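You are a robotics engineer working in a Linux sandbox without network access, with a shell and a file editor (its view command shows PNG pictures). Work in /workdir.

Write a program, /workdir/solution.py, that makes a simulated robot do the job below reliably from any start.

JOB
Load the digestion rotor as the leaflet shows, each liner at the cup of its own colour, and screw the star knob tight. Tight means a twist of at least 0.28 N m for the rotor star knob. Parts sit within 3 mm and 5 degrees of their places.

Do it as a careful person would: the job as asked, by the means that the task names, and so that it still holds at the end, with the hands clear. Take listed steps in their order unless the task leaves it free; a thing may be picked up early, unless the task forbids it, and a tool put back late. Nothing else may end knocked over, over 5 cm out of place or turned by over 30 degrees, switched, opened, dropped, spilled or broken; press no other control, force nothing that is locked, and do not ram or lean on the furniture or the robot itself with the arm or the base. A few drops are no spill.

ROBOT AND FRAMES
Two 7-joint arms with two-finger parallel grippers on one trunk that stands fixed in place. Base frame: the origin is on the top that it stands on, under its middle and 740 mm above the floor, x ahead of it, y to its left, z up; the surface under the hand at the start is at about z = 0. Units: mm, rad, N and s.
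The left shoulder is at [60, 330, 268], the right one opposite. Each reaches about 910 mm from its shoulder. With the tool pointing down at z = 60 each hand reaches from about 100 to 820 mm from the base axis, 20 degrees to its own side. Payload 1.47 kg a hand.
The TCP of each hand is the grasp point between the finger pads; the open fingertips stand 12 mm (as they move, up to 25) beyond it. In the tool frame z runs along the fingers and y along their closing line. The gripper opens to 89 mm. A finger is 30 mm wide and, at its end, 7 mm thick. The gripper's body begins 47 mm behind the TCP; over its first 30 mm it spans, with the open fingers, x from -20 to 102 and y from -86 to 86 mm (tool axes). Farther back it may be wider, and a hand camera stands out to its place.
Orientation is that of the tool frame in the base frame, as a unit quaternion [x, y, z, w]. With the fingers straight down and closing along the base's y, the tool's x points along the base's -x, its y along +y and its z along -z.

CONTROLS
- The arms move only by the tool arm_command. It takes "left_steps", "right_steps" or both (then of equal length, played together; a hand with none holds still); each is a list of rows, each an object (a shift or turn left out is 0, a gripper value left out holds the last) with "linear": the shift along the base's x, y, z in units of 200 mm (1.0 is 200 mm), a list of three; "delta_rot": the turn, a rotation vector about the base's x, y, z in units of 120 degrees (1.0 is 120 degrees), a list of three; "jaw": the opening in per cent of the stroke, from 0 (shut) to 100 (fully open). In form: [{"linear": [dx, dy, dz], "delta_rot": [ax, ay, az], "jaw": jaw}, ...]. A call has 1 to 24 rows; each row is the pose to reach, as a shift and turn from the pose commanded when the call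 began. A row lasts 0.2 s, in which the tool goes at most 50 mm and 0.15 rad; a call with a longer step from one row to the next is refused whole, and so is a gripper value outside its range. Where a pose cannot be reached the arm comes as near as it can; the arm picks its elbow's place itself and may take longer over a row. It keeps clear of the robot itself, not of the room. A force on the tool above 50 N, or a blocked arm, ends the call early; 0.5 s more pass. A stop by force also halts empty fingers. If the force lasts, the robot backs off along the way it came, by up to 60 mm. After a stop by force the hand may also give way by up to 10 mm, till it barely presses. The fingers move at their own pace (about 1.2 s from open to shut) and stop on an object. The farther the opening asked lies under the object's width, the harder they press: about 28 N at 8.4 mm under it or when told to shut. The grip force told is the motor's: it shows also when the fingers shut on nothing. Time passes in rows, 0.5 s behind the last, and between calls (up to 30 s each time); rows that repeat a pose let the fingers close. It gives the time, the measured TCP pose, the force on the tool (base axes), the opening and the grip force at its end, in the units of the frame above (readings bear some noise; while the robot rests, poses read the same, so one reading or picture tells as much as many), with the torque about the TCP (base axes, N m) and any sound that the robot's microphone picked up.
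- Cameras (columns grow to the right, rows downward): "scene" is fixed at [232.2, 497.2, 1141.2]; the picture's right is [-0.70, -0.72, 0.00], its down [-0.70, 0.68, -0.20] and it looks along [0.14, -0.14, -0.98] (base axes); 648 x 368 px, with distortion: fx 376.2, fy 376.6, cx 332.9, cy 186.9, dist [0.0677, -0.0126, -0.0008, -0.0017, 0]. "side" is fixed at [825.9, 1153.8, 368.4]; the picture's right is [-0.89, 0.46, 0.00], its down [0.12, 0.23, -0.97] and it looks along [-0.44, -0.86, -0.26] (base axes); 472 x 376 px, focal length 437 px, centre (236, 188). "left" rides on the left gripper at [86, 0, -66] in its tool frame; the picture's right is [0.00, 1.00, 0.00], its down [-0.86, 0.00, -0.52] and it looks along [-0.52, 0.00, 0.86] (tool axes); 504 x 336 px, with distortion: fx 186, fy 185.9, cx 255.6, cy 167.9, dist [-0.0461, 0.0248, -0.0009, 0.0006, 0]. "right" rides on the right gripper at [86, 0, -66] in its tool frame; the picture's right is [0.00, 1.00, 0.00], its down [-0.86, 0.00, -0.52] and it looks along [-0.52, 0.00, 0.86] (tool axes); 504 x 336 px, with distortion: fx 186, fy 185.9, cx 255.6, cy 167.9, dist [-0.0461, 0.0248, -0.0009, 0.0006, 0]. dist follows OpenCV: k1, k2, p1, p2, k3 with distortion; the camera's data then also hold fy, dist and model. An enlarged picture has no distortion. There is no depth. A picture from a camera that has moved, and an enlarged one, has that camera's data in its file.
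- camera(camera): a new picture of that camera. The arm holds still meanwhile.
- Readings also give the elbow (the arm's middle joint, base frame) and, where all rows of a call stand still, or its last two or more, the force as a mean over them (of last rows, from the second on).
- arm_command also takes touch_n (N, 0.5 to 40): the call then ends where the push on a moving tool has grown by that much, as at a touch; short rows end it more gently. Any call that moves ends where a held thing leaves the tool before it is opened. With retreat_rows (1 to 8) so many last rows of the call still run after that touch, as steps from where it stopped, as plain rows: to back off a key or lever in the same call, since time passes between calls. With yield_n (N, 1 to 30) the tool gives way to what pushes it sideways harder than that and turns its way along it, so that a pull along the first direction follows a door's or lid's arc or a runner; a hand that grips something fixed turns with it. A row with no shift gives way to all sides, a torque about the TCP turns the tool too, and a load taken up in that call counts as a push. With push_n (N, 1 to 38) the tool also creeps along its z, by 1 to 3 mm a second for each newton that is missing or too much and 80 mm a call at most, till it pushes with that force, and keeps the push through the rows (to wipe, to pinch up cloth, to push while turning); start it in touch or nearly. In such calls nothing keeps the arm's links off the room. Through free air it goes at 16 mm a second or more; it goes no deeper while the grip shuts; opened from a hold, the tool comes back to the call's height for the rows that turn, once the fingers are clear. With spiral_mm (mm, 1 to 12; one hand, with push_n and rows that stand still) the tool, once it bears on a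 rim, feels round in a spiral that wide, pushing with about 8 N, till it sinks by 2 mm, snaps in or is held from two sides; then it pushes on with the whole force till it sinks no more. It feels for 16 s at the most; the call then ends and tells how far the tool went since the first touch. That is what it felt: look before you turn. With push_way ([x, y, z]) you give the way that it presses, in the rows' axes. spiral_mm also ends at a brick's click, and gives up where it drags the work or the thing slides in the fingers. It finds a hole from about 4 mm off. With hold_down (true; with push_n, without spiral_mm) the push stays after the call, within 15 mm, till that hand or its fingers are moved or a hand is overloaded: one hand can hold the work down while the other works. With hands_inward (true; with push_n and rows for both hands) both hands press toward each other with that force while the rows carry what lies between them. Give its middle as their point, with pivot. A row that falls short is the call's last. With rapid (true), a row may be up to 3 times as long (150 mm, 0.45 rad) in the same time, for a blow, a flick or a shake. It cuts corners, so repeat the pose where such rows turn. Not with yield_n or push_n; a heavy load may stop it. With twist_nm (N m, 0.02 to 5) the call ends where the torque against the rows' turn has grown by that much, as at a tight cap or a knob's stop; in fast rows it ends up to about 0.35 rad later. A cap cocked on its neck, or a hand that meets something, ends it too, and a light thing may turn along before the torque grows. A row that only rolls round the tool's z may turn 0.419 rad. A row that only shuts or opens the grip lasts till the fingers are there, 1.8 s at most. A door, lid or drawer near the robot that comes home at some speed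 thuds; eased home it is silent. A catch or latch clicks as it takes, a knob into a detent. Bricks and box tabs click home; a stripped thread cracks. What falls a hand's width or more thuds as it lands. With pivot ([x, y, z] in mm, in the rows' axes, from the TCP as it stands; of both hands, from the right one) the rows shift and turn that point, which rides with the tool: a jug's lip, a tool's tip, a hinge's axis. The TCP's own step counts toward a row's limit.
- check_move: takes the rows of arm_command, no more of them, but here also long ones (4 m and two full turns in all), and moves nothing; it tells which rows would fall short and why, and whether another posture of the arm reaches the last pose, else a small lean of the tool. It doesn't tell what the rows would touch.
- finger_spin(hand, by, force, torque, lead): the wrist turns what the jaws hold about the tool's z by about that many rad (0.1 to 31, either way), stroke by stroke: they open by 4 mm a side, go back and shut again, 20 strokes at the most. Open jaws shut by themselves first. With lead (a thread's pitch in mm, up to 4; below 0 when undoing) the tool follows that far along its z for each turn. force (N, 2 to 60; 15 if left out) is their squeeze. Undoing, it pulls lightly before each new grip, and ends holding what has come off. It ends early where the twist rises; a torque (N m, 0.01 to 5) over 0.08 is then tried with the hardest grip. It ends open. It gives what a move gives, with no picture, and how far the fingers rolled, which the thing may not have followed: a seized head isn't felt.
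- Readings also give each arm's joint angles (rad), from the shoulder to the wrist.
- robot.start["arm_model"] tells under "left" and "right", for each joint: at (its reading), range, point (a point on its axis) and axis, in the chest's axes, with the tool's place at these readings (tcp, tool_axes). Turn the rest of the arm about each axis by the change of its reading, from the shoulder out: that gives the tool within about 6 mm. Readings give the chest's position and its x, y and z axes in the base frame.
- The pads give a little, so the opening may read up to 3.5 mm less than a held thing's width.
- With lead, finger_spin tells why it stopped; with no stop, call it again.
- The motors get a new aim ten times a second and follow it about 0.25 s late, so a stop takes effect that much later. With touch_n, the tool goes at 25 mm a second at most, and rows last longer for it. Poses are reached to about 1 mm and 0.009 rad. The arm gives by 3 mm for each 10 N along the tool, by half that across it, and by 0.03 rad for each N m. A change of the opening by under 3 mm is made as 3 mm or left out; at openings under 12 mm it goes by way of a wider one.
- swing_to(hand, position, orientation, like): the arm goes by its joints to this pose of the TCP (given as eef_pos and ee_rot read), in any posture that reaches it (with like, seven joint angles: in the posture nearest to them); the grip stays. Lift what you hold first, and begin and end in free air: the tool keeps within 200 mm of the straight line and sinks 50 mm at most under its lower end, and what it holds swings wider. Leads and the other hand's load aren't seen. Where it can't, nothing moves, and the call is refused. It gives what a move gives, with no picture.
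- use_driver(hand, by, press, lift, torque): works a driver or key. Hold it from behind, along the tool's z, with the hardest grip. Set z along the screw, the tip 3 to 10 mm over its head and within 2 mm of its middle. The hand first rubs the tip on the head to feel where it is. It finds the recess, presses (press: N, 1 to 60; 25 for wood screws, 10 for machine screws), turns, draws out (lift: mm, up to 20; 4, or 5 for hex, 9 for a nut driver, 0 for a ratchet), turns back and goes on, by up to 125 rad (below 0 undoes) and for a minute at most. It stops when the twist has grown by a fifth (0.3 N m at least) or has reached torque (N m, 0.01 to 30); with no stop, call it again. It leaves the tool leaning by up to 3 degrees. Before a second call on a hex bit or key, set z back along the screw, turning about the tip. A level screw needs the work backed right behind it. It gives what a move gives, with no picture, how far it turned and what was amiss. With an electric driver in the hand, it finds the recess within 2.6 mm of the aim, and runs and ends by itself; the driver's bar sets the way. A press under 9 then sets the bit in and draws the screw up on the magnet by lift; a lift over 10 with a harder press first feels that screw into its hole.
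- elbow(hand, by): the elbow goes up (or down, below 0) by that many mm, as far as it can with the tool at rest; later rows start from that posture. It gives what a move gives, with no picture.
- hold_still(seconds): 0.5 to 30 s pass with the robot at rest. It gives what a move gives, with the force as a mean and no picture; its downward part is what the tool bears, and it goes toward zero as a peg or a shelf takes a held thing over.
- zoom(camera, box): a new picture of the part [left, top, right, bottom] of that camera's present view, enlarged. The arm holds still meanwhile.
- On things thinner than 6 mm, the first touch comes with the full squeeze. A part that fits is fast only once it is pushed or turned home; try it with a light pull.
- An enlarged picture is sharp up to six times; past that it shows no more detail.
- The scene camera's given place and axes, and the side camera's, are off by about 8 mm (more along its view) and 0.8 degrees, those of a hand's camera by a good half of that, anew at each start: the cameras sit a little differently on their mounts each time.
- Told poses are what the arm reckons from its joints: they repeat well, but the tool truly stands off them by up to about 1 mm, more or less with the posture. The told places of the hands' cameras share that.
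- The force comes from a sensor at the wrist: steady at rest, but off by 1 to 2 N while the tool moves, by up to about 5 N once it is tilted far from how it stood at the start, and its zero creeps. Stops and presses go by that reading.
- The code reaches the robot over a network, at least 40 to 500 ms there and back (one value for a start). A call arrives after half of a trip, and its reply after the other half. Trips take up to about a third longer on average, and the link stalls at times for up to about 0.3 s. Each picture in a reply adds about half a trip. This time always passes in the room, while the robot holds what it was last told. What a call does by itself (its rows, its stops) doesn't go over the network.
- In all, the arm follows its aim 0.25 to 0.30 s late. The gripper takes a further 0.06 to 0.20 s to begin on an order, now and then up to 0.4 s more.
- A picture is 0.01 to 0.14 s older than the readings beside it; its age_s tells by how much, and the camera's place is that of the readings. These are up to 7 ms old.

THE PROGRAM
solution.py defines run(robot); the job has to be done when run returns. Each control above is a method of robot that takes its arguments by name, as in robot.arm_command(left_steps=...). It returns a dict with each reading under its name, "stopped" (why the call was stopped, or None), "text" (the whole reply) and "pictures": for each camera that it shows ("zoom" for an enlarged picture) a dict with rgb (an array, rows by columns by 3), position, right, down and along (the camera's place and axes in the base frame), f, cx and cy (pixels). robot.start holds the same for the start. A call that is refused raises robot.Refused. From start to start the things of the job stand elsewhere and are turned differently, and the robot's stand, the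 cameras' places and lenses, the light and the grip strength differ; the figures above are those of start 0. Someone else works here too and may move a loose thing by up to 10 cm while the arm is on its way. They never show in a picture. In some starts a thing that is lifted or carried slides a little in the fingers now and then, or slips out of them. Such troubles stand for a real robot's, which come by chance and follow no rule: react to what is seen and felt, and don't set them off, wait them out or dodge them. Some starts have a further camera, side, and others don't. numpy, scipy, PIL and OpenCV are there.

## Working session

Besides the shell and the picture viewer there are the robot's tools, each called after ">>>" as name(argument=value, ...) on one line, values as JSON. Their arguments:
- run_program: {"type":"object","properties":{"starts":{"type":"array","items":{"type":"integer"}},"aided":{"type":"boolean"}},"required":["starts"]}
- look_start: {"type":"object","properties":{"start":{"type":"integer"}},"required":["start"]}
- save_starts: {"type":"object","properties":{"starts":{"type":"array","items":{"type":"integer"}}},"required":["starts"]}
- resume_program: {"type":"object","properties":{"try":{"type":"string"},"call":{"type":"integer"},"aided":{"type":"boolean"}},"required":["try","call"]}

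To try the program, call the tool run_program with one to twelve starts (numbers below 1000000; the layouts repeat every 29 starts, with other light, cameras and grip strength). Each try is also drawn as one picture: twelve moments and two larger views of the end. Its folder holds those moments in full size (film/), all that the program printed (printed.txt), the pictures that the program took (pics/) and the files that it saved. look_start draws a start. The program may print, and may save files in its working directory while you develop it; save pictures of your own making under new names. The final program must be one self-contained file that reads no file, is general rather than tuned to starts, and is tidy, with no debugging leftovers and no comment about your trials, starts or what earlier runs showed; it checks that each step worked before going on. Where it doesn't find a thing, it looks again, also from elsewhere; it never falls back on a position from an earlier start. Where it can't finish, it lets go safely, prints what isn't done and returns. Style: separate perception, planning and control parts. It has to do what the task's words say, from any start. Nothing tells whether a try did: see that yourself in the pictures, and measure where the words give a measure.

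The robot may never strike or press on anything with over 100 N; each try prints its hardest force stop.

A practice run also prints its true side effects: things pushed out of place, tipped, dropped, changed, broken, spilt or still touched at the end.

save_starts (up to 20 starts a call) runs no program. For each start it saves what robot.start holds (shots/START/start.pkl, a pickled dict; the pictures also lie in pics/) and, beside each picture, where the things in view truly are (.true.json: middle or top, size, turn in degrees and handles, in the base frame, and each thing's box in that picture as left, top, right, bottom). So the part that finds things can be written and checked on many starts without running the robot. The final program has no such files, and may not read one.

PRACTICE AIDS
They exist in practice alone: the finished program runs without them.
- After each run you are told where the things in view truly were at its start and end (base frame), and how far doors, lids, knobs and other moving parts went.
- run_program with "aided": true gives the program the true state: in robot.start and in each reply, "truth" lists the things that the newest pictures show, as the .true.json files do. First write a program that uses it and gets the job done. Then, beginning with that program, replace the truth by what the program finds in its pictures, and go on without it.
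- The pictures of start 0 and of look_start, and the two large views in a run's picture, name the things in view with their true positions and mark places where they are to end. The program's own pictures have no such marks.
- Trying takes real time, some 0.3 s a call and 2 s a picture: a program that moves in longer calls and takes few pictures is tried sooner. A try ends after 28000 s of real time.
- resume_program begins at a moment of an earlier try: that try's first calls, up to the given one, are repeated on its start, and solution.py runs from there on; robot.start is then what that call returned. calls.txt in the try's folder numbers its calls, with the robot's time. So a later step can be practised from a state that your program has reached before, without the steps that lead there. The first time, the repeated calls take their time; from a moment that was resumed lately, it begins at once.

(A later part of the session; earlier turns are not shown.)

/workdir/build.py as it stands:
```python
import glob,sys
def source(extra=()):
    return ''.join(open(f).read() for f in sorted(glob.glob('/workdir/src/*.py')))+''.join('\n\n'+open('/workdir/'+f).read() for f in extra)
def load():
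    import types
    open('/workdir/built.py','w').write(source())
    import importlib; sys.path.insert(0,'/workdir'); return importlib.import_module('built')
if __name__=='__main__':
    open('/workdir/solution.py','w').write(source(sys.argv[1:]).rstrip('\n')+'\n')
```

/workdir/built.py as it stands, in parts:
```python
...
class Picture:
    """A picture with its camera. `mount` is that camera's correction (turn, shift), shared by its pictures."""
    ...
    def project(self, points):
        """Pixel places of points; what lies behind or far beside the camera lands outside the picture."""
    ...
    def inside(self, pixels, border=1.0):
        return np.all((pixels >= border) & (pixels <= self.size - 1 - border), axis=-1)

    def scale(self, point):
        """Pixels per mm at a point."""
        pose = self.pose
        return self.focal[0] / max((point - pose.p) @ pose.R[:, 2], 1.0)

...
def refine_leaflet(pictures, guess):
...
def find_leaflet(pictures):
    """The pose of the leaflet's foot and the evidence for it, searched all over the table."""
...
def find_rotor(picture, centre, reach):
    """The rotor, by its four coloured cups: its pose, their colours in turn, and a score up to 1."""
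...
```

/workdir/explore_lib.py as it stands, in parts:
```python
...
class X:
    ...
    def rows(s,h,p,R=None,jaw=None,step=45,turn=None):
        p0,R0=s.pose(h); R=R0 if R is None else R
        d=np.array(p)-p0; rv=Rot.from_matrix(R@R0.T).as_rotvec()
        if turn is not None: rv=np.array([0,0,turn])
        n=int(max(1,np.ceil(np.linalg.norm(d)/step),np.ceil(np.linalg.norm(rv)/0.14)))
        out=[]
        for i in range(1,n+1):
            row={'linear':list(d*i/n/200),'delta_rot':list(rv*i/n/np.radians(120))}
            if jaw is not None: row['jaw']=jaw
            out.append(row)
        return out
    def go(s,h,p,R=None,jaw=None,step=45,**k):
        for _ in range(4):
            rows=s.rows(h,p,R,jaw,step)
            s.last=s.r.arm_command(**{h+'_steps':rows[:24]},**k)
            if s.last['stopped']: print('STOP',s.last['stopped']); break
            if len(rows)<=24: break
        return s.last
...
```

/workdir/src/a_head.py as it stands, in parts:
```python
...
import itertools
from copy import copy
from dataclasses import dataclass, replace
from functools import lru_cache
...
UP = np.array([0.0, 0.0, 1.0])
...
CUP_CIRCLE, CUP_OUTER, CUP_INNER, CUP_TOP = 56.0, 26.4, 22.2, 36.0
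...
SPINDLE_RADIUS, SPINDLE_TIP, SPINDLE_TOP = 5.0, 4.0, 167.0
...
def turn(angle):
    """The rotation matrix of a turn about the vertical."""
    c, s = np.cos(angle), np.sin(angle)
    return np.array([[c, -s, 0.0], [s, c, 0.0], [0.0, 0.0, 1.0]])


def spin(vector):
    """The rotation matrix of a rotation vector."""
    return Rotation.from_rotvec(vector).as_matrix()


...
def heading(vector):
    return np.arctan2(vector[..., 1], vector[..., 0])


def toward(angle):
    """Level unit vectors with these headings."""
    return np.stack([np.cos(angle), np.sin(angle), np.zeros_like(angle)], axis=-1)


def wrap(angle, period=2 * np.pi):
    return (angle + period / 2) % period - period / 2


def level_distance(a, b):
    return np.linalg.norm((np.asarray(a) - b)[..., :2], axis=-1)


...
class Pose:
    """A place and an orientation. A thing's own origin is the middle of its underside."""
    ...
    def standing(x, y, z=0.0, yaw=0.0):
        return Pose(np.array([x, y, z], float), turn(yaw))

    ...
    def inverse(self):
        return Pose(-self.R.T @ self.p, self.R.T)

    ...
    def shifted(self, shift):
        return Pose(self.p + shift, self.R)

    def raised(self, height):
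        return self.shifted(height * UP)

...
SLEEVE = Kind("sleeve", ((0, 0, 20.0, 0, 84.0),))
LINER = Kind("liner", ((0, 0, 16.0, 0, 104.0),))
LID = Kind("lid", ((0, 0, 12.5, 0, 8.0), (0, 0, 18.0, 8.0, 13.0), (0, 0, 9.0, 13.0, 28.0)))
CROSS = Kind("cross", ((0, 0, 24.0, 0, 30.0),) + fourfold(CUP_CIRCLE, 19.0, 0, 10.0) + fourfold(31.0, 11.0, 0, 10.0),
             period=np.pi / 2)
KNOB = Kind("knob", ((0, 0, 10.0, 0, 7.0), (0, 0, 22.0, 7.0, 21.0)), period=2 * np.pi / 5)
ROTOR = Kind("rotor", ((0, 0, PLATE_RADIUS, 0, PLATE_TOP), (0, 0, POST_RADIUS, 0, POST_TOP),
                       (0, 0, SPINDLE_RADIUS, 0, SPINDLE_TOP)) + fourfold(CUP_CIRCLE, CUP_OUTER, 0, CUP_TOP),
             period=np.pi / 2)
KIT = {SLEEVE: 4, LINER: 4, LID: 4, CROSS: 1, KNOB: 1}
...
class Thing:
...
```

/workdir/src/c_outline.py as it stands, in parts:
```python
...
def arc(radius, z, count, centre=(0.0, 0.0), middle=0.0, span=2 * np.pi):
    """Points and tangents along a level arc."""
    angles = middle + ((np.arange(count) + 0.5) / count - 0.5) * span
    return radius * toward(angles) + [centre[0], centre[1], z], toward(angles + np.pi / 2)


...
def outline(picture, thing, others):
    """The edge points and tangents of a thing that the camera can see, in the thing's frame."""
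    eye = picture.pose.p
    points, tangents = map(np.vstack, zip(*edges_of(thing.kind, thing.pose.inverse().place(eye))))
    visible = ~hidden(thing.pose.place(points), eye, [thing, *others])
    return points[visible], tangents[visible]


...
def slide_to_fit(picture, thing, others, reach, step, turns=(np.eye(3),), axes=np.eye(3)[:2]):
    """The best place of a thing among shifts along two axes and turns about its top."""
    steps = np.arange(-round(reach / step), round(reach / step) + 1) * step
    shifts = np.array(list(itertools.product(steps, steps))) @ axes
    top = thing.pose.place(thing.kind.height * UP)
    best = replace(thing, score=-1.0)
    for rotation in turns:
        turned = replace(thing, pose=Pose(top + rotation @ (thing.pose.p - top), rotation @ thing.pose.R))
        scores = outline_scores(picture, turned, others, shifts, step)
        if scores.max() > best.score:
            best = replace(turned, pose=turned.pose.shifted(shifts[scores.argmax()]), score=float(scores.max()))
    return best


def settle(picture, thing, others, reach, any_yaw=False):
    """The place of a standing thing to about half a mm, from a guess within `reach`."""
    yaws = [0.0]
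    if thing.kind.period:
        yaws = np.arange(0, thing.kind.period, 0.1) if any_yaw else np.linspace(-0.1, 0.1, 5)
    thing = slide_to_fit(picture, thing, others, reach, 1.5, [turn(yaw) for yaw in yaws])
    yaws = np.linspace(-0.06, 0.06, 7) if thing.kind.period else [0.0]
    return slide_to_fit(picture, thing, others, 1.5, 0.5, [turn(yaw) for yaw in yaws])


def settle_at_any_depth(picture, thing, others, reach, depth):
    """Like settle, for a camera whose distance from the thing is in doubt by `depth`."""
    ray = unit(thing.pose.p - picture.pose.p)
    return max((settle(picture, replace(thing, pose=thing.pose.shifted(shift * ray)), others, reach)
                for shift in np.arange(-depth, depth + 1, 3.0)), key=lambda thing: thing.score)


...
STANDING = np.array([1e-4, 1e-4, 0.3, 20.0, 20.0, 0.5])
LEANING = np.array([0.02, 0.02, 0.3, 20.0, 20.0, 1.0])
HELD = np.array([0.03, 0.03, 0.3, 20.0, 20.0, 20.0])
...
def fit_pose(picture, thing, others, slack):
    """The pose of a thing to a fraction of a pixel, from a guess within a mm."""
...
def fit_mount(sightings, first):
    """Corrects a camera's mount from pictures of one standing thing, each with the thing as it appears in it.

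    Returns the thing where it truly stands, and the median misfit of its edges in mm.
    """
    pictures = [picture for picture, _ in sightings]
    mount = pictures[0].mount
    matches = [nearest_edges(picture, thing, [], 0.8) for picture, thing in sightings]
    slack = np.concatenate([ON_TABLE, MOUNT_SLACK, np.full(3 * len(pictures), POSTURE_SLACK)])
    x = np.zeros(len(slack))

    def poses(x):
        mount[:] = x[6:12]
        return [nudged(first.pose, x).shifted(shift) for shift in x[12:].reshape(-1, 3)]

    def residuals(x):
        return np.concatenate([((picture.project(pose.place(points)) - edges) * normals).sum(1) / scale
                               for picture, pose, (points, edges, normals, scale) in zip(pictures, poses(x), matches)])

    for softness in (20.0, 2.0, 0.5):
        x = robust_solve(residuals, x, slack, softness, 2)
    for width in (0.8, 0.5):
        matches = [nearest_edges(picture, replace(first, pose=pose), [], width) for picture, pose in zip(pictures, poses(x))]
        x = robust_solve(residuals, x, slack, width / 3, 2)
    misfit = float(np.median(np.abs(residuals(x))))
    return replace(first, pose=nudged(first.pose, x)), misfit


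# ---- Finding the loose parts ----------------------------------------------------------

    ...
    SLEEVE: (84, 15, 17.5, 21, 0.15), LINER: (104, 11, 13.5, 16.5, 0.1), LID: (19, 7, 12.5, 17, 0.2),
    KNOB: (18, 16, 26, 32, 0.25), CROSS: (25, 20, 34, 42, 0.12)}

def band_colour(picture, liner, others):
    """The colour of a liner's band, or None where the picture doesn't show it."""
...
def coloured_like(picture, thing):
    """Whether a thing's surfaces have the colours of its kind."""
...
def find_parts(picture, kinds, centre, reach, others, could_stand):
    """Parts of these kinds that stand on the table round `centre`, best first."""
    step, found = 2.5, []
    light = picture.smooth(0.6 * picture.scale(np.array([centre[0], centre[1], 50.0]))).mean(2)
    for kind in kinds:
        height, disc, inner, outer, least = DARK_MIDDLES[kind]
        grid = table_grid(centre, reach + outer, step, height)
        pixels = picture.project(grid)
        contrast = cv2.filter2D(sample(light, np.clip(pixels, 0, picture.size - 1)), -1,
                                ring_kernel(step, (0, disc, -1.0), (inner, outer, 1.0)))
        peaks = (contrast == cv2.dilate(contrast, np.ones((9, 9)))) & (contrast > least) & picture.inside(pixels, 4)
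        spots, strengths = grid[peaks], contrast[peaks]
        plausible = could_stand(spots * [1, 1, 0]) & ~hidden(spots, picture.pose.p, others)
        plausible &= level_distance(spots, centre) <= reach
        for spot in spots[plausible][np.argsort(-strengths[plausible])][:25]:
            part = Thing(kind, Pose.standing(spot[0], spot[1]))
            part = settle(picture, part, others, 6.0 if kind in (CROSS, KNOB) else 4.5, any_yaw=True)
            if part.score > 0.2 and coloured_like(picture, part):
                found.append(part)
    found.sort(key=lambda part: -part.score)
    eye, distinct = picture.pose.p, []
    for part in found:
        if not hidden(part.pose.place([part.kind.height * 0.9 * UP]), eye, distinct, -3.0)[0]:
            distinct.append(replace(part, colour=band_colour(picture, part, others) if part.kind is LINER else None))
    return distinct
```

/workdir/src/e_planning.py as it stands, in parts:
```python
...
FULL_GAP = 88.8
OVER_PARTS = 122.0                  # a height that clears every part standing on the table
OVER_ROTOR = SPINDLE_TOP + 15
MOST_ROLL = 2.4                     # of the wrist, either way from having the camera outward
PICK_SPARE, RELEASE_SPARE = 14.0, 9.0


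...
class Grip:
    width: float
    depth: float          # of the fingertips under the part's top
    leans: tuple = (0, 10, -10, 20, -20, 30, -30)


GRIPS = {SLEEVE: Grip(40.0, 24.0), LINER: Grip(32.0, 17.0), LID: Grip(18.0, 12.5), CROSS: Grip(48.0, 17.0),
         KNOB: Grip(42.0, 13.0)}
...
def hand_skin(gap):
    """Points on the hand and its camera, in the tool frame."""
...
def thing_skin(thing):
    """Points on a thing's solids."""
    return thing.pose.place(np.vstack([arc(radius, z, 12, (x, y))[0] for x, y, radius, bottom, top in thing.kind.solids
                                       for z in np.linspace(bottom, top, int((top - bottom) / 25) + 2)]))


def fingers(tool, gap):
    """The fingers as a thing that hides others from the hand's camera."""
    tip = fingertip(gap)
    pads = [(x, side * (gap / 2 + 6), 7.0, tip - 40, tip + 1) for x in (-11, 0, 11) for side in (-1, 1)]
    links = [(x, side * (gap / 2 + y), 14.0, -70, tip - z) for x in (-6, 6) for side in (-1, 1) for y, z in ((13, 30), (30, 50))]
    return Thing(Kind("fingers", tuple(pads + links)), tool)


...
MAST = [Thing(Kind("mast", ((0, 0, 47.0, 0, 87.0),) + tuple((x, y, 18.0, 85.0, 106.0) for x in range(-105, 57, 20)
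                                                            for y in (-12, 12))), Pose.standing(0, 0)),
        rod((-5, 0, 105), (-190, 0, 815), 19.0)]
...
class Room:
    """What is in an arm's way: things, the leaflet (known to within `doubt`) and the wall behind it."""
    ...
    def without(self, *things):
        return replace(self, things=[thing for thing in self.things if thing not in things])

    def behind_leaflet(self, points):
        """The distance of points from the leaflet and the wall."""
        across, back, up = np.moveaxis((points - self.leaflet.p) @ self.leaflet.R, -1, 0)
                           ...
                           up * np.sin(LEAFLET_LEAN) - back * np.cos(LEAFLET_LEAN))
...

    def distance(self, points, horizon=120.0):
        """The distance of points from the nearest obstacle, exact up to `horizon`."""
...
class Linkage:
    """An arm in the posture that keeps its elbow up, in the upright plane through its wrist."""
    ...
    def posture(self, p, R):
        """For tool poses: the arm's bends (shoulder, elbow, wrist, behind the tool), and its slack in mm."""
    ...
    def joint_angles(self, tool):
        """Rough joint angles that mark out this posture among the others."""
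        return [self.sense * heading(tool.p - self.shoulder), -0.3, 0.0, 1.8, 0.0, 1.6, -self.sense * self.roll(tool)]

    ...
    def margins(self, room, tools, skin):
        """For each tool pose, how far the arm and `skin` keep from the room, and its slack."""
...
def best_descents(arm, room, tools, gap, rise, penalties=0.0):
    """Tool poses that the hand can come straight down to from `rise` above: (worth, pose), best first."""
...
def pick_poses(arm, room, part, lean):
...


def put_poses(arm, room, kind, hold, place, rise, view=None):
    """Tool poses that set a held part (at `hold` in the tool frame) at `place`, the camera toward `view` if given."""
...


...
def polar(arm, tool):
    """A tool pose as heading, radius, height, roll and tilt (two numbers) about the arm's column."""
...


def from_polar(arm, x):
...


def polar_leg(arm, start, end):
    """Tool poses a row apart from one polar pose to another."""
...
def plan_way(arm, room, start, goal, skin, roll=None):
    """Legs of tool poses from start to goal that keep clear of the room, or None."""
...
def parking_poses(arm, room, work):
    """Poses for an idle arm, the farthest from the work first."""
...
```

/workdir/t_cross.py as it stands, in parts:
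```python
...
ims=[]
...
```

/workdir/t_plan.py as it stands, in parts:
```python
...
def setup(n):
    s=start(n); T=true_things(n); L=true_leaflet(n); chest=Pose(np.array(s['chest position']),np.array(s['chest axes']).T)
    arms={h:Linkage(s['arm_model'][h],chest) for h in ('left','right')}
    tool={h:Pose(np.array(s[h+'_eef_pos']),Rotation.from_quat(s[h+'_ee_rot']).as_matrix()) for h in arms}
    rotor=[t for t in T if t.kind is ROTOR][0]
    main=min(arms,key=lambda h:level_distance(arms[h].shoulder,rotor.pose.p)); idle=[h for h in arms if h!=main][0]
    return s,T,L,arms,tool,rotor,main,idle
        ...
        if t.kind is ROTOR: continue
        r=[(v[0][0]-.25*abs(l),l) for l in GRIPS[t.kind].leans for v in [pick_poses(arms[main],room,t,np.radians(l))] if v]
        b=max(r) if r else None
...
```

View /workdir/view/a.png

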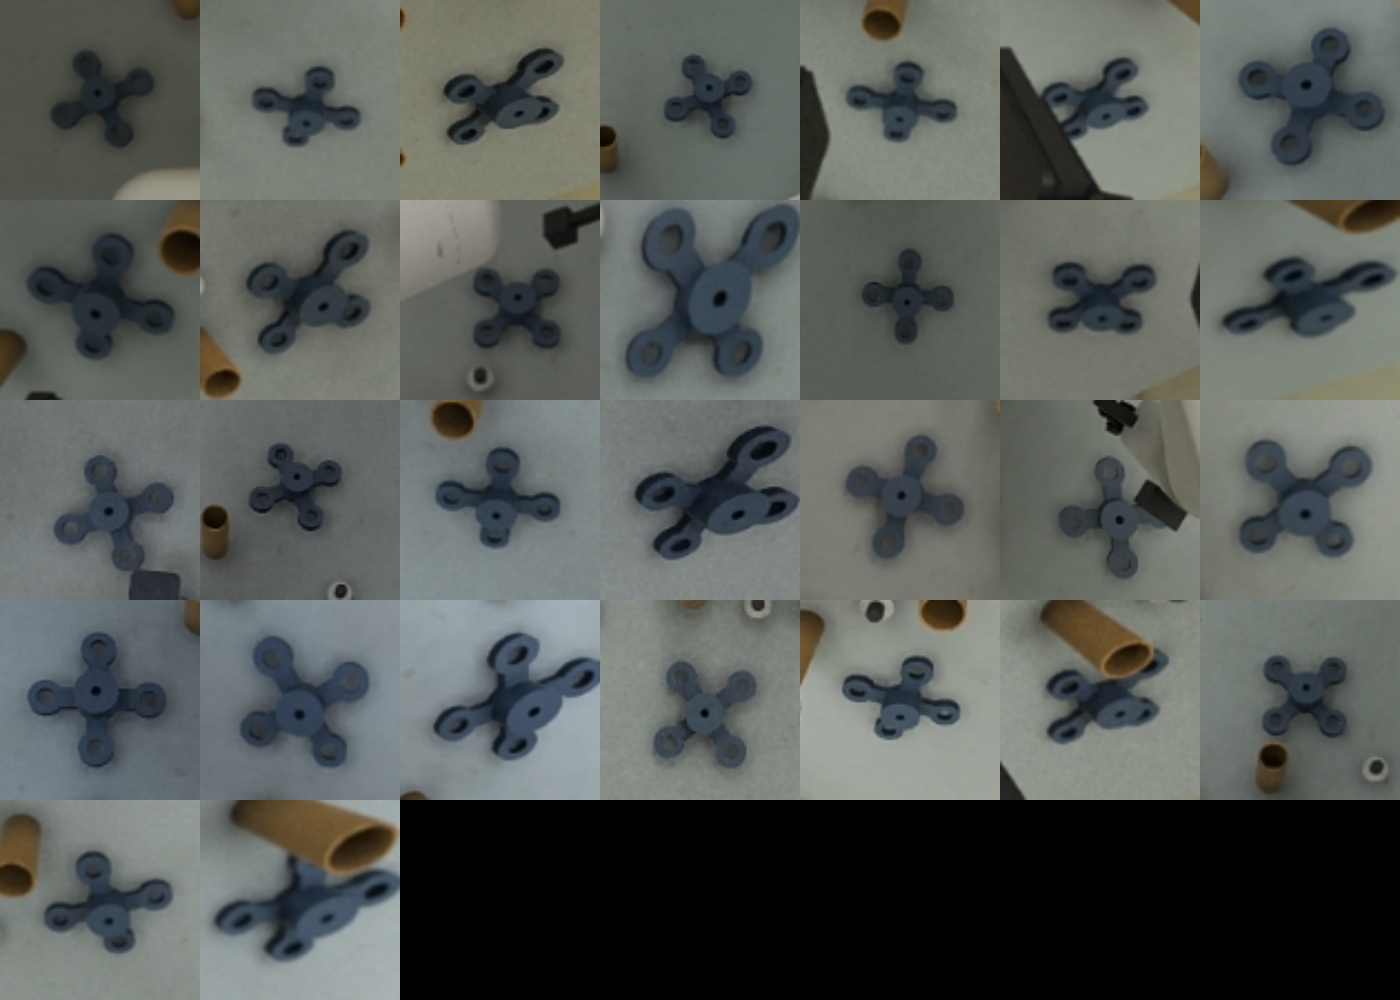

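```bash
cd /workdir && python3 - <<'EOF'
p='/workdir/src/c_outline.py'; s=open(p).read()
s=s.replace("CROSS: (25, 20, 34, 42, 0.12)}","CROSS: (8, 36, 78, 92, 0.1)}")
s=s.replace('''    yaws = [0.0]
    if thing.kind.period:
        yaws = np.arange(0, thing.kind.period, 0.1) if any_yaw else np.linspace(-0.1, 0.1, 5)
    thing = slide_to_fit(picture, thing, others, reach, 1.5, [turn(yaw) for yaw in yaws])
    yaws = np.linspace(-0.06, 0.06, 7) if thing.kind.period else [0.0]
    return slide_to_fit(picture, thing, others, 1.5, 0.5, [turn(yaw) for yaw in yaws])
''','''    yaws = np.arange(0, thing.kind.period, 0.08) if any_yaw else np.linspace(-0.1, 0.1, 5)
    for step in (3.0, 1.5, 0.5)[int(reach < 10):]:
        thing = slide_to_fit(picture, thing, others, reach, step, [turn(yaw) for yaw in (yaws if thing.kind.period else [0])])
        reach, yaws = step, np.linspace(-0.06, 0.06, 7)
    return thing
''')
s=s.replace("6.0 if kind in (CROSS, KNOB) else 4.5, any_yaw=True)","{CROSS: 21.0, KNOB: 7.5}.get(kind, 4.5), any_yaw=True)")
s=s.replace('''    top = thing.pose.place(thing.kind.height * UP)
    best = replace(thing, score=-1.0)
''','''    top, best = thing.top, replace(thing, score=-1.0)
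''')
s=s.replace('''# ---- Finding the loose parts''','''def find_held(picture, part, tool, others):
    """A held part, which may have slid and turned between the pads since it was last seen."""
    best = fit_pose(picture, slide_to_fit(picture, part, others, 2.0, 0.5, axes=tool.R.T[[0, 2]]), others, HELD)
    if best.score < 0.8:
        twists = (-0.1, -0.05, 0.0, 0.05, 0.1) if part.kind is CROSS else (0.0,)
        turns = [spin(tilt * tool.R[:, 1]) @ turn(twist) for tilt in np.linspace(-0.32, 0.32, 9) for twist in twists]
        other = slide_to_fit(picture, part, others, 14.0, 1.4, turns, tool.R.T[[0, 2]])
        turns = [spin(tilt * tool.R[:, 1]) for tilt in np.linspace(-0.06, 0.06, 7)]
        other = fit_pose(picture, slide_to_fit(picture, other, others, 2.5, 0.5, turns, tool.R.T[[0, 2]]), others, HELD)
        best = max(best, other, key=lambda thing: thing.score)
    return best


def shown_share(picture, thing, others):
    """The share of a thing's outline that is in the picture and behind none of the others."""
    points = outline(picture, thing, others)[0]
    return picture.inside(picture.project(thing.pose.place(points))).sum() / max(len(outline(picture, thing, [])[0]), 1)


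# ---- Finding the loose parts''')
open(p,'w').write(s)
EOF
python3 t_cross.py | cut -c1-150
cat > src/g_control.py <<'EOF'


# ======================================================================================
# Control
# ======================================================================================

class Trouble(Exception):
    """A step went otherwise than planned; after a new look it may be tried again."""


def straight(start, goal, step=40.0):
    """Tool poses a row apart along a straight line."""
    shift, rotation = goal.p - start.p, Rotation.from_matrix(goal.R @ start.R.T).as_rotvec()
    count = int(np.ceil(max(np.linalg.norm(shift) / step, np.linalg.norm(rotation) / 0.12, 1)))
    return [Pose(start.p + shift * i / count, spin(rotation * i / count) @ start.R) for i in range(1, count + 1)]


class Hand:
    """One arm with its gripper and camera."""
    ROWS_IN_A_CALL = 22

    def __init__(self, robot, side):
        self.robot, self.side, self.reading = robot, side, robot.start
        chest = Pose(np.array(self.reading["chest position"]), np.array(self.reading["chest axes"]).T)
        self.arm = Linkage(self.reading["arm_model"][side], chest)
        self.mount = np.zeros(6)
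        self.lens = Picture(self.reading["pictures"][side], self.mount)
        self.camera_in_tool = self.tool.inverse() @ self.lens.told
        self.held = None   # the part in the fingers, with its pose in the tool frame

    # ---- Readings

    def read(self, name):
        return np.asarray(self.reading[f"{self.side}_{name}"], float)

    @property
    def tool(self):
        return Pose(self.read("eef_pos"), Rotation.from_quat(self.read("ee_rot")).as_matrix())

    @property
    def gap(self):
        return float(self.read("finger_gap"))

    @property
    def load(self):
        """The held part, in the base frame."""
        return replace(self.held, pose=self.tool @ self.held.pose)

    def shape(self):
        return self.arm.shape(self.tool, self.read("elbow"))

    def skin(self):
        skin = hand_skin(round(self.gap))
        return skin if self.held is None else np.vstack([skin, thing_skin(self.held)])

    def grips(self, kind):
        """Whether the fingers press on something as wide as this kind of part."""
        return -5.0 < self.gap - GRIPS[kind].width < 3.0 and self.read("finger_force") > 5

    # ---- Pictures

    def picture(self):
        return Picture(self.robot.camera(camera=self.side)["pictures"][self.side], self.mount)

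    def close_up(self, points):
        """An enlarged picture that holds these points."""
        view = copy(self.lens)
        view.told = self.tool @ self.camera_in_tool
        pixels = np.clip(view.project(points), 0, view.size)
        size = view.size * np.clip(((np.ptp(pixels, axis=0) + 8) / view.size).max(), 1 / 6, 1)
        corner = np.clip((pixels.min(0) + pixels.max(0) - size) / 2, 0, view.size - size)
        box = [int(round(edge)) for edge in (*corner, *(corner + size))]
        return Picture(self.robot.zoom(camera=self.side, box=box)["pictures"]["zoom"], self.mount)

    # ---- Moves

    def rows(self, tools):
        now = self.tool
        return [{"linear": ((tool.p - now.p) / 200).tolist(),
                 "delta_rot": (Rotation.from_matrix(tool.R @ now.R.T).as_rotvec() / np.radians(120)).tolist()}
                for tool in tools]

    def call(self, method, **arguments):
        """One order to the robot; returns why it was stopped, or None."""
        try:
            self.reading = getattr(self.robot, method)(**arguments)
        except self.robot.Refused as refusal:
            raise Trouble(f"the robot refused a move: {refusal}")
        return self.reading["stopped"]

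    def play(self, tools, **options):
        """Goes through tool poses, a row each; returns why it was stopped, or None."""
        calls = -(-len(tools) // self.ROWS_IN_A_CALL)
        for indices in np.array_split(np.arange(len(tools)), calls):
            stopped = self.call("arm_command", **{f"{self.side}_steps": self.rows([tools[i] for i in indices])}, **options)
            if stopped:
                return stopped
        return None

    def can_follow(self, tools):
        reply = self.robot.check_move(**{f"{self.side}_steps": self.rows(tools)})
        return "fall short" not in reply["text"]

    def follow(self, legs):
        """Goes along legs of tool poses, coming to rest at each corner."""
        tools = [tool for leg in legs for tool in leg + leg[-1:]]
        if not tools:
            return
        stopped = self.play(tools + tools[-1:])
        if stopped:
            raise Trouble(f"a move was stopped: {stopped}")
        if np.linalg.norm(self.tool.p - tools[-1].p) > 4 or np.trace(self.tool.R.T @ tools[-1].R) < 2.997:
            raise Trouble("the hand fell short of its goal")

    def move(self, goal, step=40.0):
        self.follow([straight(self.tool, goal, step)])

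    def travel(self, goal, room):
        """Goes to a pose by a way that keeps clear of the room, and puts the elbow up."""
        roll = -self.arm.sense * self.read("joint angles")[6]
        legs = plan_way(self.arm, room, self.tool, goal, self.skin(), roll)
        if legs is None:
            raise Trouble("there is no free way")
        self.follow(legs)
        tool = self.tool
        if np.linalg.norm(self.arm.posture(tool.p, tool.R)[0][1] - self.read("elbow")) > 70:
            self.call("elbow", hand=self.side, by=200)

    def feel_down(self, goal, edges=(), touch=4.0):
        """Goes straight down to a pose, slowly past the given tool heights; returns whether it touched."""
        heights, z = [], self.tool.p[2]
        while z > goal.p[2]:
            room_below = min([z - edge - 3.0 for edge in edges if z > edge - 2.5], default=20.0)
            z = max(z - np.clip(room_below, 1.2, 20.0), goal.p[2])
            heights.append(z)
        return bool(heights) and self.play([goal.raised(z - goal.p[2]) for z in heights], touch_n=touch) is not None

    def set_gap(self, gap):
        self.call("arm_command", **{f"{self.side}_steps": [{"jaw": float(np.clip(100 * gap / FULL_GAP, 0, 100))}]})

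    def release(self):
        self.set_gap(GRIPS[self.held.kind].width + RELEASE_SPARE)
        self.held = None
EOF
cat > src/i_job.py <<'EOF'


# ======================================================================================
# The job
# ======================================================================================

class Unfinished(Exception):
    """The job can't be carried on."""


SEAT_HEIGHTS = {SLEEVE: 12.0, LINER: 12.0, LID: 108.0, CROSS: 121.5, KNOB: 151.5}   # of a seated part's underside
SUPPORTS = {LINER: SLEEVE, LID: LINER}
SURE = 0.5   # the outline score from which a thing counts as seen


@dataclass(frozen=True)
class Seat:
    """Where a part belongs: at one of the four cups, or on the spindle."""
    kind: Kind
    cup: int = None
    colour: str = None

    def __str__(self):
        return self.kind.name + (f" at the {self.colour} cup" if self.colour else "")

    @property
    def pose(self):
        """In the rotor's frame."""
        middle = np.zeros(3) if self.cup is None else CUP_CIRCLE * toward(self.cup * np.pi / 2)
        return Pose.standing(*middle[:2], SEAT_HEIGHTS[self.kind])

    @property
    def rim(self):
        """The height at which the part's underside meets what it goes into or over."""
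        if self.kind in SUPPORTS:
            return SEAT_HEIGHTS[SUPPORTS[self.kind]] + SUPPORTS[self.kind].height
        return CUP_TOP if self.kind is SLEEVE else SPINDLE_TOP

    def takes(self, part):
        return part.kind is self.kind and (part.kind is not LINER or part.colour == self.colour)


class Bench:
    """What is known of the table, and the looking that keeps it up to date."""

    def __init__(self, robot):
        self.robot = robot
        self.hands = [Hand(robot, side) for side in ("left", "right")]
        self.hand, self.idle = self.hands
        self.rotor = self.leaflet = self.colours = None
        self.doubt = 35.0
        self.loose = []     # parts on the table
        self.lost = []      # parts that are no longer where they were last seen
        self.loaded = {}    # seat: part, with its pose in the rotor's frame
        self.table = []     # spots where parts have stood

    # ---- What is known

    def assembly(self):
        return {seat: replace(part, pose=self.rotor.pose @ part.pose) for seat, part in self.loaded.items()}

    def things(self):
        return [self.rotor, *self.assembly().values(), *self.loose]

    def room(self, other=None):
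        return Room(self.things() + self.lost + MAST + (other or self.idle).shape(), self.leaflet, self.doubt)

    def screens(self, but=None):
        """What may hide a thing from the working hand's camera."""
        hand = self.hand
        near = [fingers(hand.tool, hand.gap)] + ([hand.load] if hand.held else [])
        return [thing for thing in self.things() + MAST + hand.shape()[:2] + near
                if but is None or thing.kind is not but.kind or np.linalg.norm(thing.pose.p - but.pose.p) > 12]

    def missing(self):
        """The kinds of which fewer parts are known than the kit has."""
        known = [*self.loose, *self.loaded.values(), *([self.hand.held] if self.hand.held else [])]
        return [kind for kind, count in KIT.items() if sum(part.kind is kind for part in known) < count]

    # ---- The first survey

    def survey(self):
        self.find_rotor_and_leaflet()
        self.idle, self.hand = sorted(self.hands, key=lambda hand: -level_distance(hand.arm.shoulder, self.rotor.pose.p))
        self.park()
        self.calibrate()
        pictures = []
        for picture in self.tour(self.rotor.pose.p, 350.0):
            pictures.append(picture)
            self.look_for_parts(picture)
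        leaflet, evidence = refine_leaflet(pictures, self.leaflet)
        if evidence > 0.4:
            self.leaflet, self.doubt = leaflet, 6.0
        self.search()

    def find_rotor_and_leaflet(self):
        pictures = [Picture(self.robot.start["pictures"][name]) for name in ("scene", "left", "right")]
        for roll in (0.0, 1.6, -1.6, None):
            self.leaflet, evidence = find_leaflet(pictures[-6:])
            centre = self.leaflet.place([0, -150, 0]) if evidence > 0.35 else np.array([350.0, 0, 0])
            pose, self.colours, score = max((find_rotor(picture, centre, 450) for picture in pictures[-3:]),
                                            key=lambda found: found[2])
            if evidence > 0.35 and score > 0.5:
                self.rotor = Thing(ROTOR, pose)
                return
            if roll is not None:
                for hand in self.hands:
                    start = polar(hand.arm, hand.tool)
                    hand.follow([polar_leg(hand.arm, start, np.array([start[0], 300, 500, roll, 0, 0, 0]))])
                pictures += [Picture(self.robot.camera(camera="scene")["pictures"]["scene"])]
                pictures += [hand.picture() for hand in self.hands]
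        raise Unfinished("the rotor and its leaflet were not found")

    def park(self):
        room = self.room(self.hand)
        for goal in parking_poses(self.idle.arm, room, self.rotor.pose.p)[:12]:
            with suppress(Trouble):
                return self.idle.travel(goal, room)

    def visit(self, spot, height):
        """Takes the hand over a spot with its camera on four sides in turn, yielding at each."""
        rolls = np.array([-2.2, -0.75, 0.75, 2.2]) * (-1 if self.hand.arm.roll(self.hand.tool) > 0 else 1)
        for roll in rolls:
            goal = viewing_pose(self.hand.arm, self.room(), spot, height, roll, self.hand.skin())
            if goal is not None:
                with suppress(Trouble):
                    self.hand.travel(goal, self.room())
                    yield

    def tour(self, spot, height):
        return (self.hand.picture() for _ in self.visit(spot, height))

    def calibrate(self):
        """Finds how the hand's camera sits on its mount, and with that the rotor's true place."""
        for height in (265.0, 310.0, 240.0):
            self.hand.mount[:] = 0
            sightings = []
            for _ in self.visit(self.rotor.pose.p, height):
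                picture = self.hand.close_up(self.rotor.pose.place(arc(115 if sightings else 140, 12, 16)[0]))
                rotor = self.sight_rotor(picture, 120, 27.0)
                if rotor is not None:
                    sightings.append((picture, rotor))
                    self.rotor = Thing(ROTOR, Pose.standing(*rotor.pose.p[:2], yaw=rotor.pose.yaw))
            if len(sightings) >= 3:
                rotor, misfit = fit_mount(sightings, self.rotor)
                log("calibration", self.hand.mount[:3] * 1e3, self.hand.mount[3:], misfit, [t.score for _, t in sightings])
                if misfit < 0.45:
                    self.rotor = rotor
                    return
        raise Unfinished("the rotor could not be measured")

    def sight_rotor(self, picture, reach, depth):
        """The rotor as it appears in a picture, turned so that its cups have the known colours; or None."""
        pose, colours, score = find_rotor(picture, self.rotor.pose.p, reach)
        quarter = colours.index(self.colours[0])
        rotor = Thing(ROTOR, pose @ Pose.standing(0, 0, yaw=quarter * np.pi / 2))
        rotor = settle_at_any_depth(picture, rotor, [], 4.5, depth)
        if score < 0.3 or rotor.score < 0.35:
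            return None
        if not self.loaded:
            self.colours = colours[quarter:] + colours[:quarter]
        return fit_pose(picture, rotor, [], HELD if depth else STANDING)

    # ---- Keeping track of the loose parts

    def look_for_parts(self, picture):
        """Adds the missing parts that a wide picture hints at and a close-up bears out."""
        room = replace(self.room(), things=self.things() + MAST + [hand.shape()[0] for hand in self.hands])
        hints = find_parts(picture, self.missing(), self.rotor.pose.p, 640, self.screens(), room.could_stand)
        for hint in [hint for hint in hints if hint.score > 0.35][:20]:
            if hint.kind not in self.missing() or room.behind_leaflet(np.linspace(hint.top, picture.pose.p, 20)).min() < -room.doubt:
                continue
            close = self.hand.close_up(thing_skin(hint))
            part = fit_pose(close, settle(close, hint, self.screens(), 7.5, any_yaw=True), self.screens(), STANDING)
            if part.kind is LINER:
                part.colour = band_colour(close, part, self.screens())
            known = [other.colour for other in [*self.loose, *self.loaded.values()]]
            named = part.kind is not LINER or part.colour not in known + [None]
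            apart = all(level_distance(part.pose.p, other.pose.p) > 28 for other in self.loose)
            log("hint", hint.kind.name, hint.pose.p[:2], hint.score, part.score, part.colour, coloured_like(close, part), apart)
            if part.score > 0.6 and named and apart and coloured_like(close, part):
                self.loose.append(part)
                self.table.append(part.pose.p)
        self.lost = [part for part in self.lost if part.kind in self.missing()]

    def review(self, picture):
        """Brings the parts that a picture shows well up to date; those that are gone are looked for in it."""
        for part in list(self.loose):
            screens = self.screens(part)
            if picture.scale(part.top) < 0.5 or level_distance(part.top, picture.pose.p) > 260 \
                    or shown_share(picture, part, screens) < 0.7:
                continue
            seen = fit_pose(picture, settle(picture, part, screens, 6.0), screens, STANDING)
            if seen.score > 0.7 * SURE and coloured_like(picture, seen):
                part.pose, part.score = Pose.standing(*seen.pose.p[:2], yaw=seen.pose.yaw), seen.score
            else:
                log("gone", part.kind.name, part.pose.p, seen.score)
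                self.loose.remove(part)
                self.lost.append(part)
        if self.missing():
            self.look_for_parts(picture)

    def search(self, wanted=lambda: False):
        """Looks from more and more places until all parts are known, or one that is wanted."""
        ring = self.rotor.pose.p + 300 * toward(self.leaflet.yaw + np.radians([0, 180, -60, -120]))
        spots = [part.pose.p for part in self.lost] + [self.rotor.pose.p] + list(ring)
        for spot in spots:
            if wanted() or not self.missing():
                return
            for picture in self.tour(spot, 320.0):
                self.review(picture)
                if not self.missing():
                    return


class Loader:
    """The steps of the leaflet."""
    TRIES = 7

    def __init__(self, bench):
        self.bench, self.hand = bench, bench.hand

    def seats(self):
        cups = list(enumerate(self.bench.colours))
        return [Seat(kind, *cup) for kind in (SLEEVE, LINER, LID) for cup in cups] + [Seat(CROSS), Seat(KNOB)]

    def load(self, seat):
        for _ in range(self.TRIES):
            try:
                if self.hand.held is None:
                    self.fetch(seat)
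                self.insert(seat)
                return
            except Trouble as trouble:
                print(f"{seat}: {trouble}")
                self.recover()
        raise Unfinished(f"the {seat} could not be seated")

    # ---- Taking a part

    def put_options(self, seat, hold):
        """Tool poses that seat a part held in this way, best first."""
        bench = self.bench
        place = bench.rotor.pose @ seat.pose
        outward = None if seat.cup is None else heading(place.p - bench.rotor.pose.p)
        below = bench.assembly().get(replace(seat, kind=SUPPORTS.get(seat.kind)))
        room = replace(bench.room(), things=[thing for thing in bench.room().things if below is None or thing.kind is not below.kind
                                             or level_distance(thing.pose.p, below.pose.p) > 10])
        return put_poses(self.hand.arm, room, seat.kind, hold, place, self.hover_height(seat) - place.p[2], outward)

    @staticmethod
    def hover_height(seat):
        return max(OVER_ROTOR, seat.rim + (55 if seat.kind is CROSS else 35))

    def choose(self, seat):
        """The part to take for a seat, the tool pose to take it at, and whether that grip can seat it."""
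        bench = self.bench
        bench.search(lambda: any(map(seat.takes, bench.loose)))
        if not any(map(seat.takes, bench.loose)):
            raise Unfinished(f"no part was found for the {seat}")
        options, room = [], bench.room()
        for lean in np.radians(LEANS):
            for part in filter(seat.takes, bench.loose):
                for worth, tool in pick_poses(self.hand.arm, room, part, lean)[:3 if part.kind is CROSS else 1]:
                    puts = [] if lean and part.kind is KNOB else self.put_options(seat, tool.inverse() @ part.pose)
                    worth = (min(worth, puts[0][0]) if puts else worth - 30) - 12 * abs(lean)
                    options.append((worth, part, tool, bool(puts)))
            if options and max(option[0] for option in options) > 11 - 12 * abs(lean):
                break
        if not options:
            raise Unfinished(f"the part for the {seat} is out of the hand's reach")
        log("choice", [(round(o[0], 1), o[3]) for o in options])
        return max(options, key=lambda option: option[0])[1:]

    def fetch(self, seat):
        for _ in range(2):
            part, tool, direct = self.choose(seat)
            self.pick(part, tool)
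            if direct:
                return
            self.set_aside()
        raise Trouble("no grip was found that can seat the part")

    def pick(self, part, tool):
        bench, hand, grip = self.bench, self.hand, GRIPS[part.kind]
        planned = part.pose
        hand.set_gap(grip.width + PICK_SPARE)
        hand.travel(tool.raised(OVER_PARTS), bench.room())
        bench.review(hand.picture())
        if part not in bench.loose:
            raise Trouble("the part is no longer where it was")
        tool = part.pose @ planned.inverse() @ tool if part.kind.period else tool.shifted(part.pose.p - planned.p)
        log("pick", part.kind.name, part.colour, part.pose.p, "moved", part.pose.p - planned.p, part.score, polar(hand.arm, tool))
        if not best_descents(hand.arm, bench.room().without(part), [tool], grip.width + PICK_SPARE, OVER_PARTS):
            raise Trouble("the way down to the part is not free")
        if not hand.can_follow(straight(hand.tool, tool)):
            log("cannot follow")
        hand.move(tool.raised(grip.depth + 12), 25.0)
        if hand.feel_down(tool, touch=5.0):
            raise Trouble("the fingers met something on the way down")
        hand.set_gap(grip.width - 10)
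        log("gripped", hand.gap, hand.read("finger_force"), hand.tool.p - tool.p, hand.read("contact_force"))
        if not hand.grips(part.kind):
            raise Trouble("the fingers did not close on the part")
        hold = hand.tool.inverse() @ part.pose
        hand.held = replace(part, pose=Pose(hold.p * [1, 0, 1], hold.R))
        bench.loose.remove(part)
        hand.follow([straight(hand.tool, tool.raised(12), 6.0), straight(tool.raised(12), tool.raised(OVER_PARTS), 30.0)])
        self.check_grip()

    def check_grip(self):
        if not self.hand.grips(self.hand.held.kind):
            raise Trouble("the part has left the fingers")

    def set_aside(self):
        """Stands the held part on a free spot of the table."""
        bench, hand = self.bench, self.hand
        kind, room = hand.held.kind, bench.room()
        spots = np.array([(a + b) / 2 for a, b in itertools.combinations_with_replacement(bench.table, 2)]) * [1, 1, 0]
        worth = np.minimum(room.distance(spots + 10 * UP) - kind.radius, 70)
        worth -= 0.2 * np.maximum(np.abs(level_distance(spots, hand.arm.shoulder) - 390) - 120, 0)
        for spot in spots[np.argsort(-worth)][:20]:
            for _, tool in put_poses(hand.arm, room, kind, hand.held.pose, Pose.standing(*spot[:2]), OVER_PARTS)[:1]:
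                hand.travel(tool.raised(OVER_PARTS), room)
                place = tool @ hand.held.pose
                self.measure_held(hand.close_up(thing_skin(hand.load)))
                tool = place @ hand.held.pose.inverse()
                hand.move(tool.raised(15), 25.0)
                hand.feel_down(tool.raised(-4), [tool.p[2]])
                bench.loose.append(replace(hand.held, pose=Pose.standing(*place.p[:2], yaw=place.yaw)))
                hand.release()
                hand.move(tool.raised(OVER_PARTS), 30.0)
                return
        raise Unfinished(f"there is no free spot to set the {kind.name} down")

    # ---- Seating a part

    def measure_held(self, picture):
        hand = self.hand
        self.check_grip()
        seen = find_held(picture, hand.load, hand.tool, [fingers(hand.tool, hand.gap)])
        change = hand.held.pose.inverse() @ hand.tool.inverse() @ seen.pose
        log("held", seen.score, "shift", change.p, "turn", Rotation.from_matrix(change.R).as_rotvec(degrees=True), "gap", hand.gap)
        debug_picture(picture, [seen], [fingers(hand.tool, hand.gap)], "held")
        if seen.score < SURE:
            raise Trouble("the part in the fingers could not be made out")
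        hand.held = replace(hand.held, pose=hand.tool.inverse() @ seen.pose)

    def measure(self, picture, thing, slack):
        screens = self.bench.screens(thing)
        seen = fit_pose(picture, settle(picture, thing, screens, 4.5), screens, slack)
        log("measure", thing.kind.name, seen.score, "shift", seen.pose.p - thing.pose.p, "top", seen.top - thing.top, "tilt", np.degrees(seen.pose.tilt))
        debug_picture(picture, [seen], screens, "measure")
        if seen.score < 0.7 * SURE:
            raise Trouble(f"the {thing.kind.name} is not where it was")
        return seen

    def aim(self, seat, place, whole):
        """Measures the held part and its seat in one picture; returns the part's pose when seated."""
        bench, hand = self.bench, self.hand
        below = replace(seat, kind=SUPPORTS.get(seat.kind))
        support = bench.rotor if whole or below not in bench.loaded else bench.assembly()[below]
        picture = hand.close_up(np.vstack([thing_skin(hand.load), thing_skin(support)]))
        self.measure_held(picture)
        seen = self.measure(picture, support, STANDING if support is bench.rotor else LEANING)
        if support is bench.rotor:
            bench.rotor = replace(seen, pose=Pose.standing(*seen.pose.p, yaw=seen.pose.yaw))
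            middle = bench.rotor.pose.place(seat.pose.p)
        else:
            middle = seen.top + (seat.pose.p[2] - seat.rim) * UP
        yaw = place.yaw - (wrap(place.yaw - bench.rotor.pose.yaw, np.pi / 2) if seat.kind is CROSS else 0)
        return Pose.standing(*middle, yaw=yaw)

    def insert(self, seat):
        bench, hand = self.bench, self.hand
        options = self.put_options(seat, hand.held.pose)
        if not options:
            self.set_aside()
            raise Trouble("this grip can't seat the part")
        tool = options[0][1]
        log("put", seat, options[0][0], polar(hand.arm, tool))
        place = tool @ hand.held.pose
        hand.travel(tool.raised(self.hover_height(seat) - place.p[2]), bench.room())
        place = self.aim(seat, place, whole=True)
        hover = min(self.hover_height(seat), seat.rim + (55 if seat.kind is CROSS else 35)) - place.p[2]
        for _ in range(3):
            hand.move(place.raised(hover) @ hand.held.pose.inverse(), 25.0)
            place = self.aim(seat, place, whole=False)
            log("  off", hand.load.pose.p - place.p, np.degrees(hand.load.pose.tilt), hand.read("joint angles"))
            if level_distance(hand.load.pose.p, place.p) < 1.5 and hand.load.pose.tilt < 0.03:
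                break
        tool = place @ hand.held.pose.inverse()
        rim = tool.p[2] + seat.rim - seat.pose.p[2]
        hand.move(tool.raised(rim - tool.p[2] + 8), 15.0)
        if seat.kind is KNOB:
            return self.screw(seat, tool, rim)
        edges = [rim, tool.p[2]] + ([tool.p[2] + 15] if seat.kind is CROSS else [])
        touched = hand.feel_down(tool.raised(-3), edges)
        short = hand.tool.p[2] - tool.p[2]
        log("  down", touched, hand.reading["stopped"], "short", short, hand.tool.p - tool.p, hand.read("contact_force"), hand.gap)
        self.check_grip()
        if short > 6.0:
            hand.move(tool.raised(hover), 15.0)
            raise Trouble(f"the part stopped {short:.0f} mm short of its seat")
        part = replace(hand.load, score=0.0)
        hand.release()
        bench.loaded[seat] = replace(part, pose=bench.rotor.pose.inverse() @ part.pose)
        hand.move(tool.raised(max(70.0, OVER_ROTOR + 25 - tool.p[2])), 20.0)
        seen = self.measure(hand.close_up(thing_skin(part)), part, LEANING)
        bench.loaded[seat] = replace(part, pose=bench.rotor.pose.inverse() @ seen.pose)
        log("  seated", seat, bench.loaded[seat].pose.p - seat.pose.p, np.degrees(seen.pose.tilt))

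    def screw(self, seat, tool, rim):
        raise Unfinished("no screwing yet")

    def recover(self):
        raise Unfinished("no recovery yet")


def run(robot):
    bench = Bench(robot)
    try:
        bench.survey()
        log("parts", [(part.kind.name, part.colour, part.pose.p.round()[:2].tolist()) for part in bench.loose], bench.missing())
        loader = Loader(bench)
        for seat in loader.seats():
            loader.load(seat)
    except Unfinished as reason:
        print("Not done:", reason)
EOF
python3 - <<'EOF'
p='/workdir/src/e_planning.py'; s=open(p).read()
s=s.replace("    leans: tuple = (0, 10, -10, 20, -20, 30, -30)\n","")
s=s.replace("PICK_SPARE, RELEASE_SPARE = 14.0, 9.0\n","PICK_SPARE, RELEASE_SPARE = 14.0, 9.0   # by how much the fingers open wider than a part\nLEANS = (0, 10, -10, 20, -20, 30, -30)  # degrees\n")
s+='''

def viewing_pose(arm, room, spot, height, roll, skin):
    """A free pose with this roll, as nearly at `height` over the spot as may be; or None."""
    angle, radius = heading(spot - arm.shoulder), level_distance(spot, arm.shoulder)
    changes = sorted(itertools.product((0, 40, -40, 90, -90, -160, -240), (0, 50, 100)), key=lambda c: abs(c[0]) + c[1])
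    for outward, upward in changes:
        tool = from_polar(arm, np.array([angle, radius + outward, height + upward, roll, 0, 0, 0]))
        margin, slack = arm.margins(room, [tool], skin)
        if margin[0] > 20 and slack[0] > 0:
            return tool
    return None
'''
open(p,'w').write(s)
p='/workdir/src/a_head.py'; s=open(p).read()
s=s.replace("from copy import copy\n","from contextlib import suppress\nfrom copy import copy\n")
open(p,'w').write(s)
EOF
sed -i 's/GRIPS\[t.kind\].leans/LEANS/' t_plan.py
cat > dev_log.py <<'EOF'
np.set_printoptions(precision=2, suppress=True, linewidth=200)
_N = [0]
_LOG = []
def _fmt(a):
    if isinstance(a, (float, np.floating)): return "%.2f" % a
    if isinstance(a, (list, tuple)): return "[" + " ".join(map(_fmt, a)) + "]"
    return str(a)
def log(*args):
    with open("log.txt", "a") as f: f.write(" ".join(map(_fmt, args)) + "\n")
def debug_picture(pic, ts, others, name):
    im = cv2.resize(np.ascontiguousarray(pic.rgb[..., ::-1]), None, fx=1.5, fy=1.5)
    for t in ts:
        P, _ = outline(pic, t, others)
        for u in (pic.project(t.pose.place(P)) + .5) * 1.5 - .5:
            cv2.circle(im, (int(u[0] * 8), int(u[1] * 8)), 5, (255, 0, 255), -1, cv2.LINE_AA, 3)
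    _N[0] += 1
    cv2.imwrite("d%03d_%s.jpg" % (_N[0], name), im)
    log("   pic", _N[0])
_run = run
def run(robot):
    import pickle, time, builtins
    count = [0]
    class Spy:
        Refused = robot.Refused
        start = robot.start
        def __getattr__(self, name):
            def call(**k):
                count[0] += 1
                r = getattr(robot, name)(**k)
                if r.get("stopped") or name in ("finger_spin", "elbow"): log("    [call %d %s] %s" % (count[0], name, r.get("stopped")), r["text"][:300].replace("\n", " | ") if name == "finger_spin" else "")
                return r
            return call
    global log, print
    _log = log
    def log(*a): _log("%3d" % count[0], *a)
    def print(*a): builtins.print(*a); log("PRINT", *a)
    t0 = time.time(); c0 = time.process_time()
    try: _run(Spy())
    finally: builtins.print("real %.0f s, cpu %.0f s, calls %d" % (time.time() - t0, time.process_time() - c0, count[0]))
EOF
python3 build.py dev_log.py && python3 -c "import solution"
```

```text
0 scene 0.70 True [ 0. -3.  0.] [(0.7, array([0., 0.]))]
0 left 0.67 True [12.  6.  0.] [(0.67, array([0., 0.]))]
0 right 0.75 True [ -6. -10.   0.] [(0.75, array([0., 0.]))]
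2 scene 0.67 True [12.  1.  0.] [(0.67, array([0., 0.]))]
2 left 0.68 True [1. 0. 0.] [(0.68, array([0., 0.]))]
2 right 0.67 True [ -6. -13.   0.] [(0.67, array([0., 0.]))]
4 scene 0.79 True [  4. -10.   0.] [(0.79, array([0., 0.]))]
4 left 0.79 True [-4.  2.  0.] [(0.79, array([0., 0.]))]
4 right 0.79 True [-10.   0.   0.] [(0.79, array([0., 0.]))]
6 scene 0.71 True [ 19. -10.   0.] [(0.71, array([0., 0.]))]
6 left 0.84 True [-0.  0.  0.] [(0.84, array([0., 0.]))]
8 scene 0.75 True [-14.   0.   0.] [(0.75, array([0., 0.]))]
8 left 0.73 True [-9. -4.  0.] [(0.73, array([0., 0.]))]
8 right 0.68 True [-10. -18.   0.] [(0.68, array([0., 0.]))]
10 scene 0.67 True [-14. -16.   0.] [(0.67, array([ 0., -0.]))]
12 scene 0.71 True [ 4. 28.  0.] [(0.71, array([0., 0.]))]
12 left 0.72 True [-3. -4.  0.] [(0.72, array([0., 0.]))]
12 right 0.82 True [-7.  2.  0.] [(0.82, array([0., 0.]))]
14 scene 0.75 True [ 4. -8.  0.] [(0.75, array([0., 0.]))]
16 scene 0.60 True [ 5. 24.  0.] [(0.6, array([0., 0.]))]
16 left 0.74 True [-1. -1.  0.] [(0.74, array([-0.,  0.]))]
18 scene 0.75 True [-2.  6.  0.] [(0.75, array([0., 0.]))]
18 left 0.75 True [2. 0. 0.] [(0.75, array([0., 0.]))]
18 right 0.81 True [-4.  6.  0.] [(0.81, array([0., 0.]))]
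20 scene 0.76 True [ 8. 12.  0.] [(0.75, array([0., 0.]))]
20 left 0.70 True [-8.  2.  0.] [(0.7, array([0., 0.]))]
20 right 0.68 True [-10.  -8.   0.] [(0.68, array([-0.,  0.]))]
22 scene 0.72 True [4. 4. 0.] [(0.72, array([0., 0.]))]
22 left 0.77 True [4. 6. 0.] [(0.77, array([0., 0.]))]
22 right 0.64 True [-2. -7.  0.] [(0.64, array([0., 0.]))]
```

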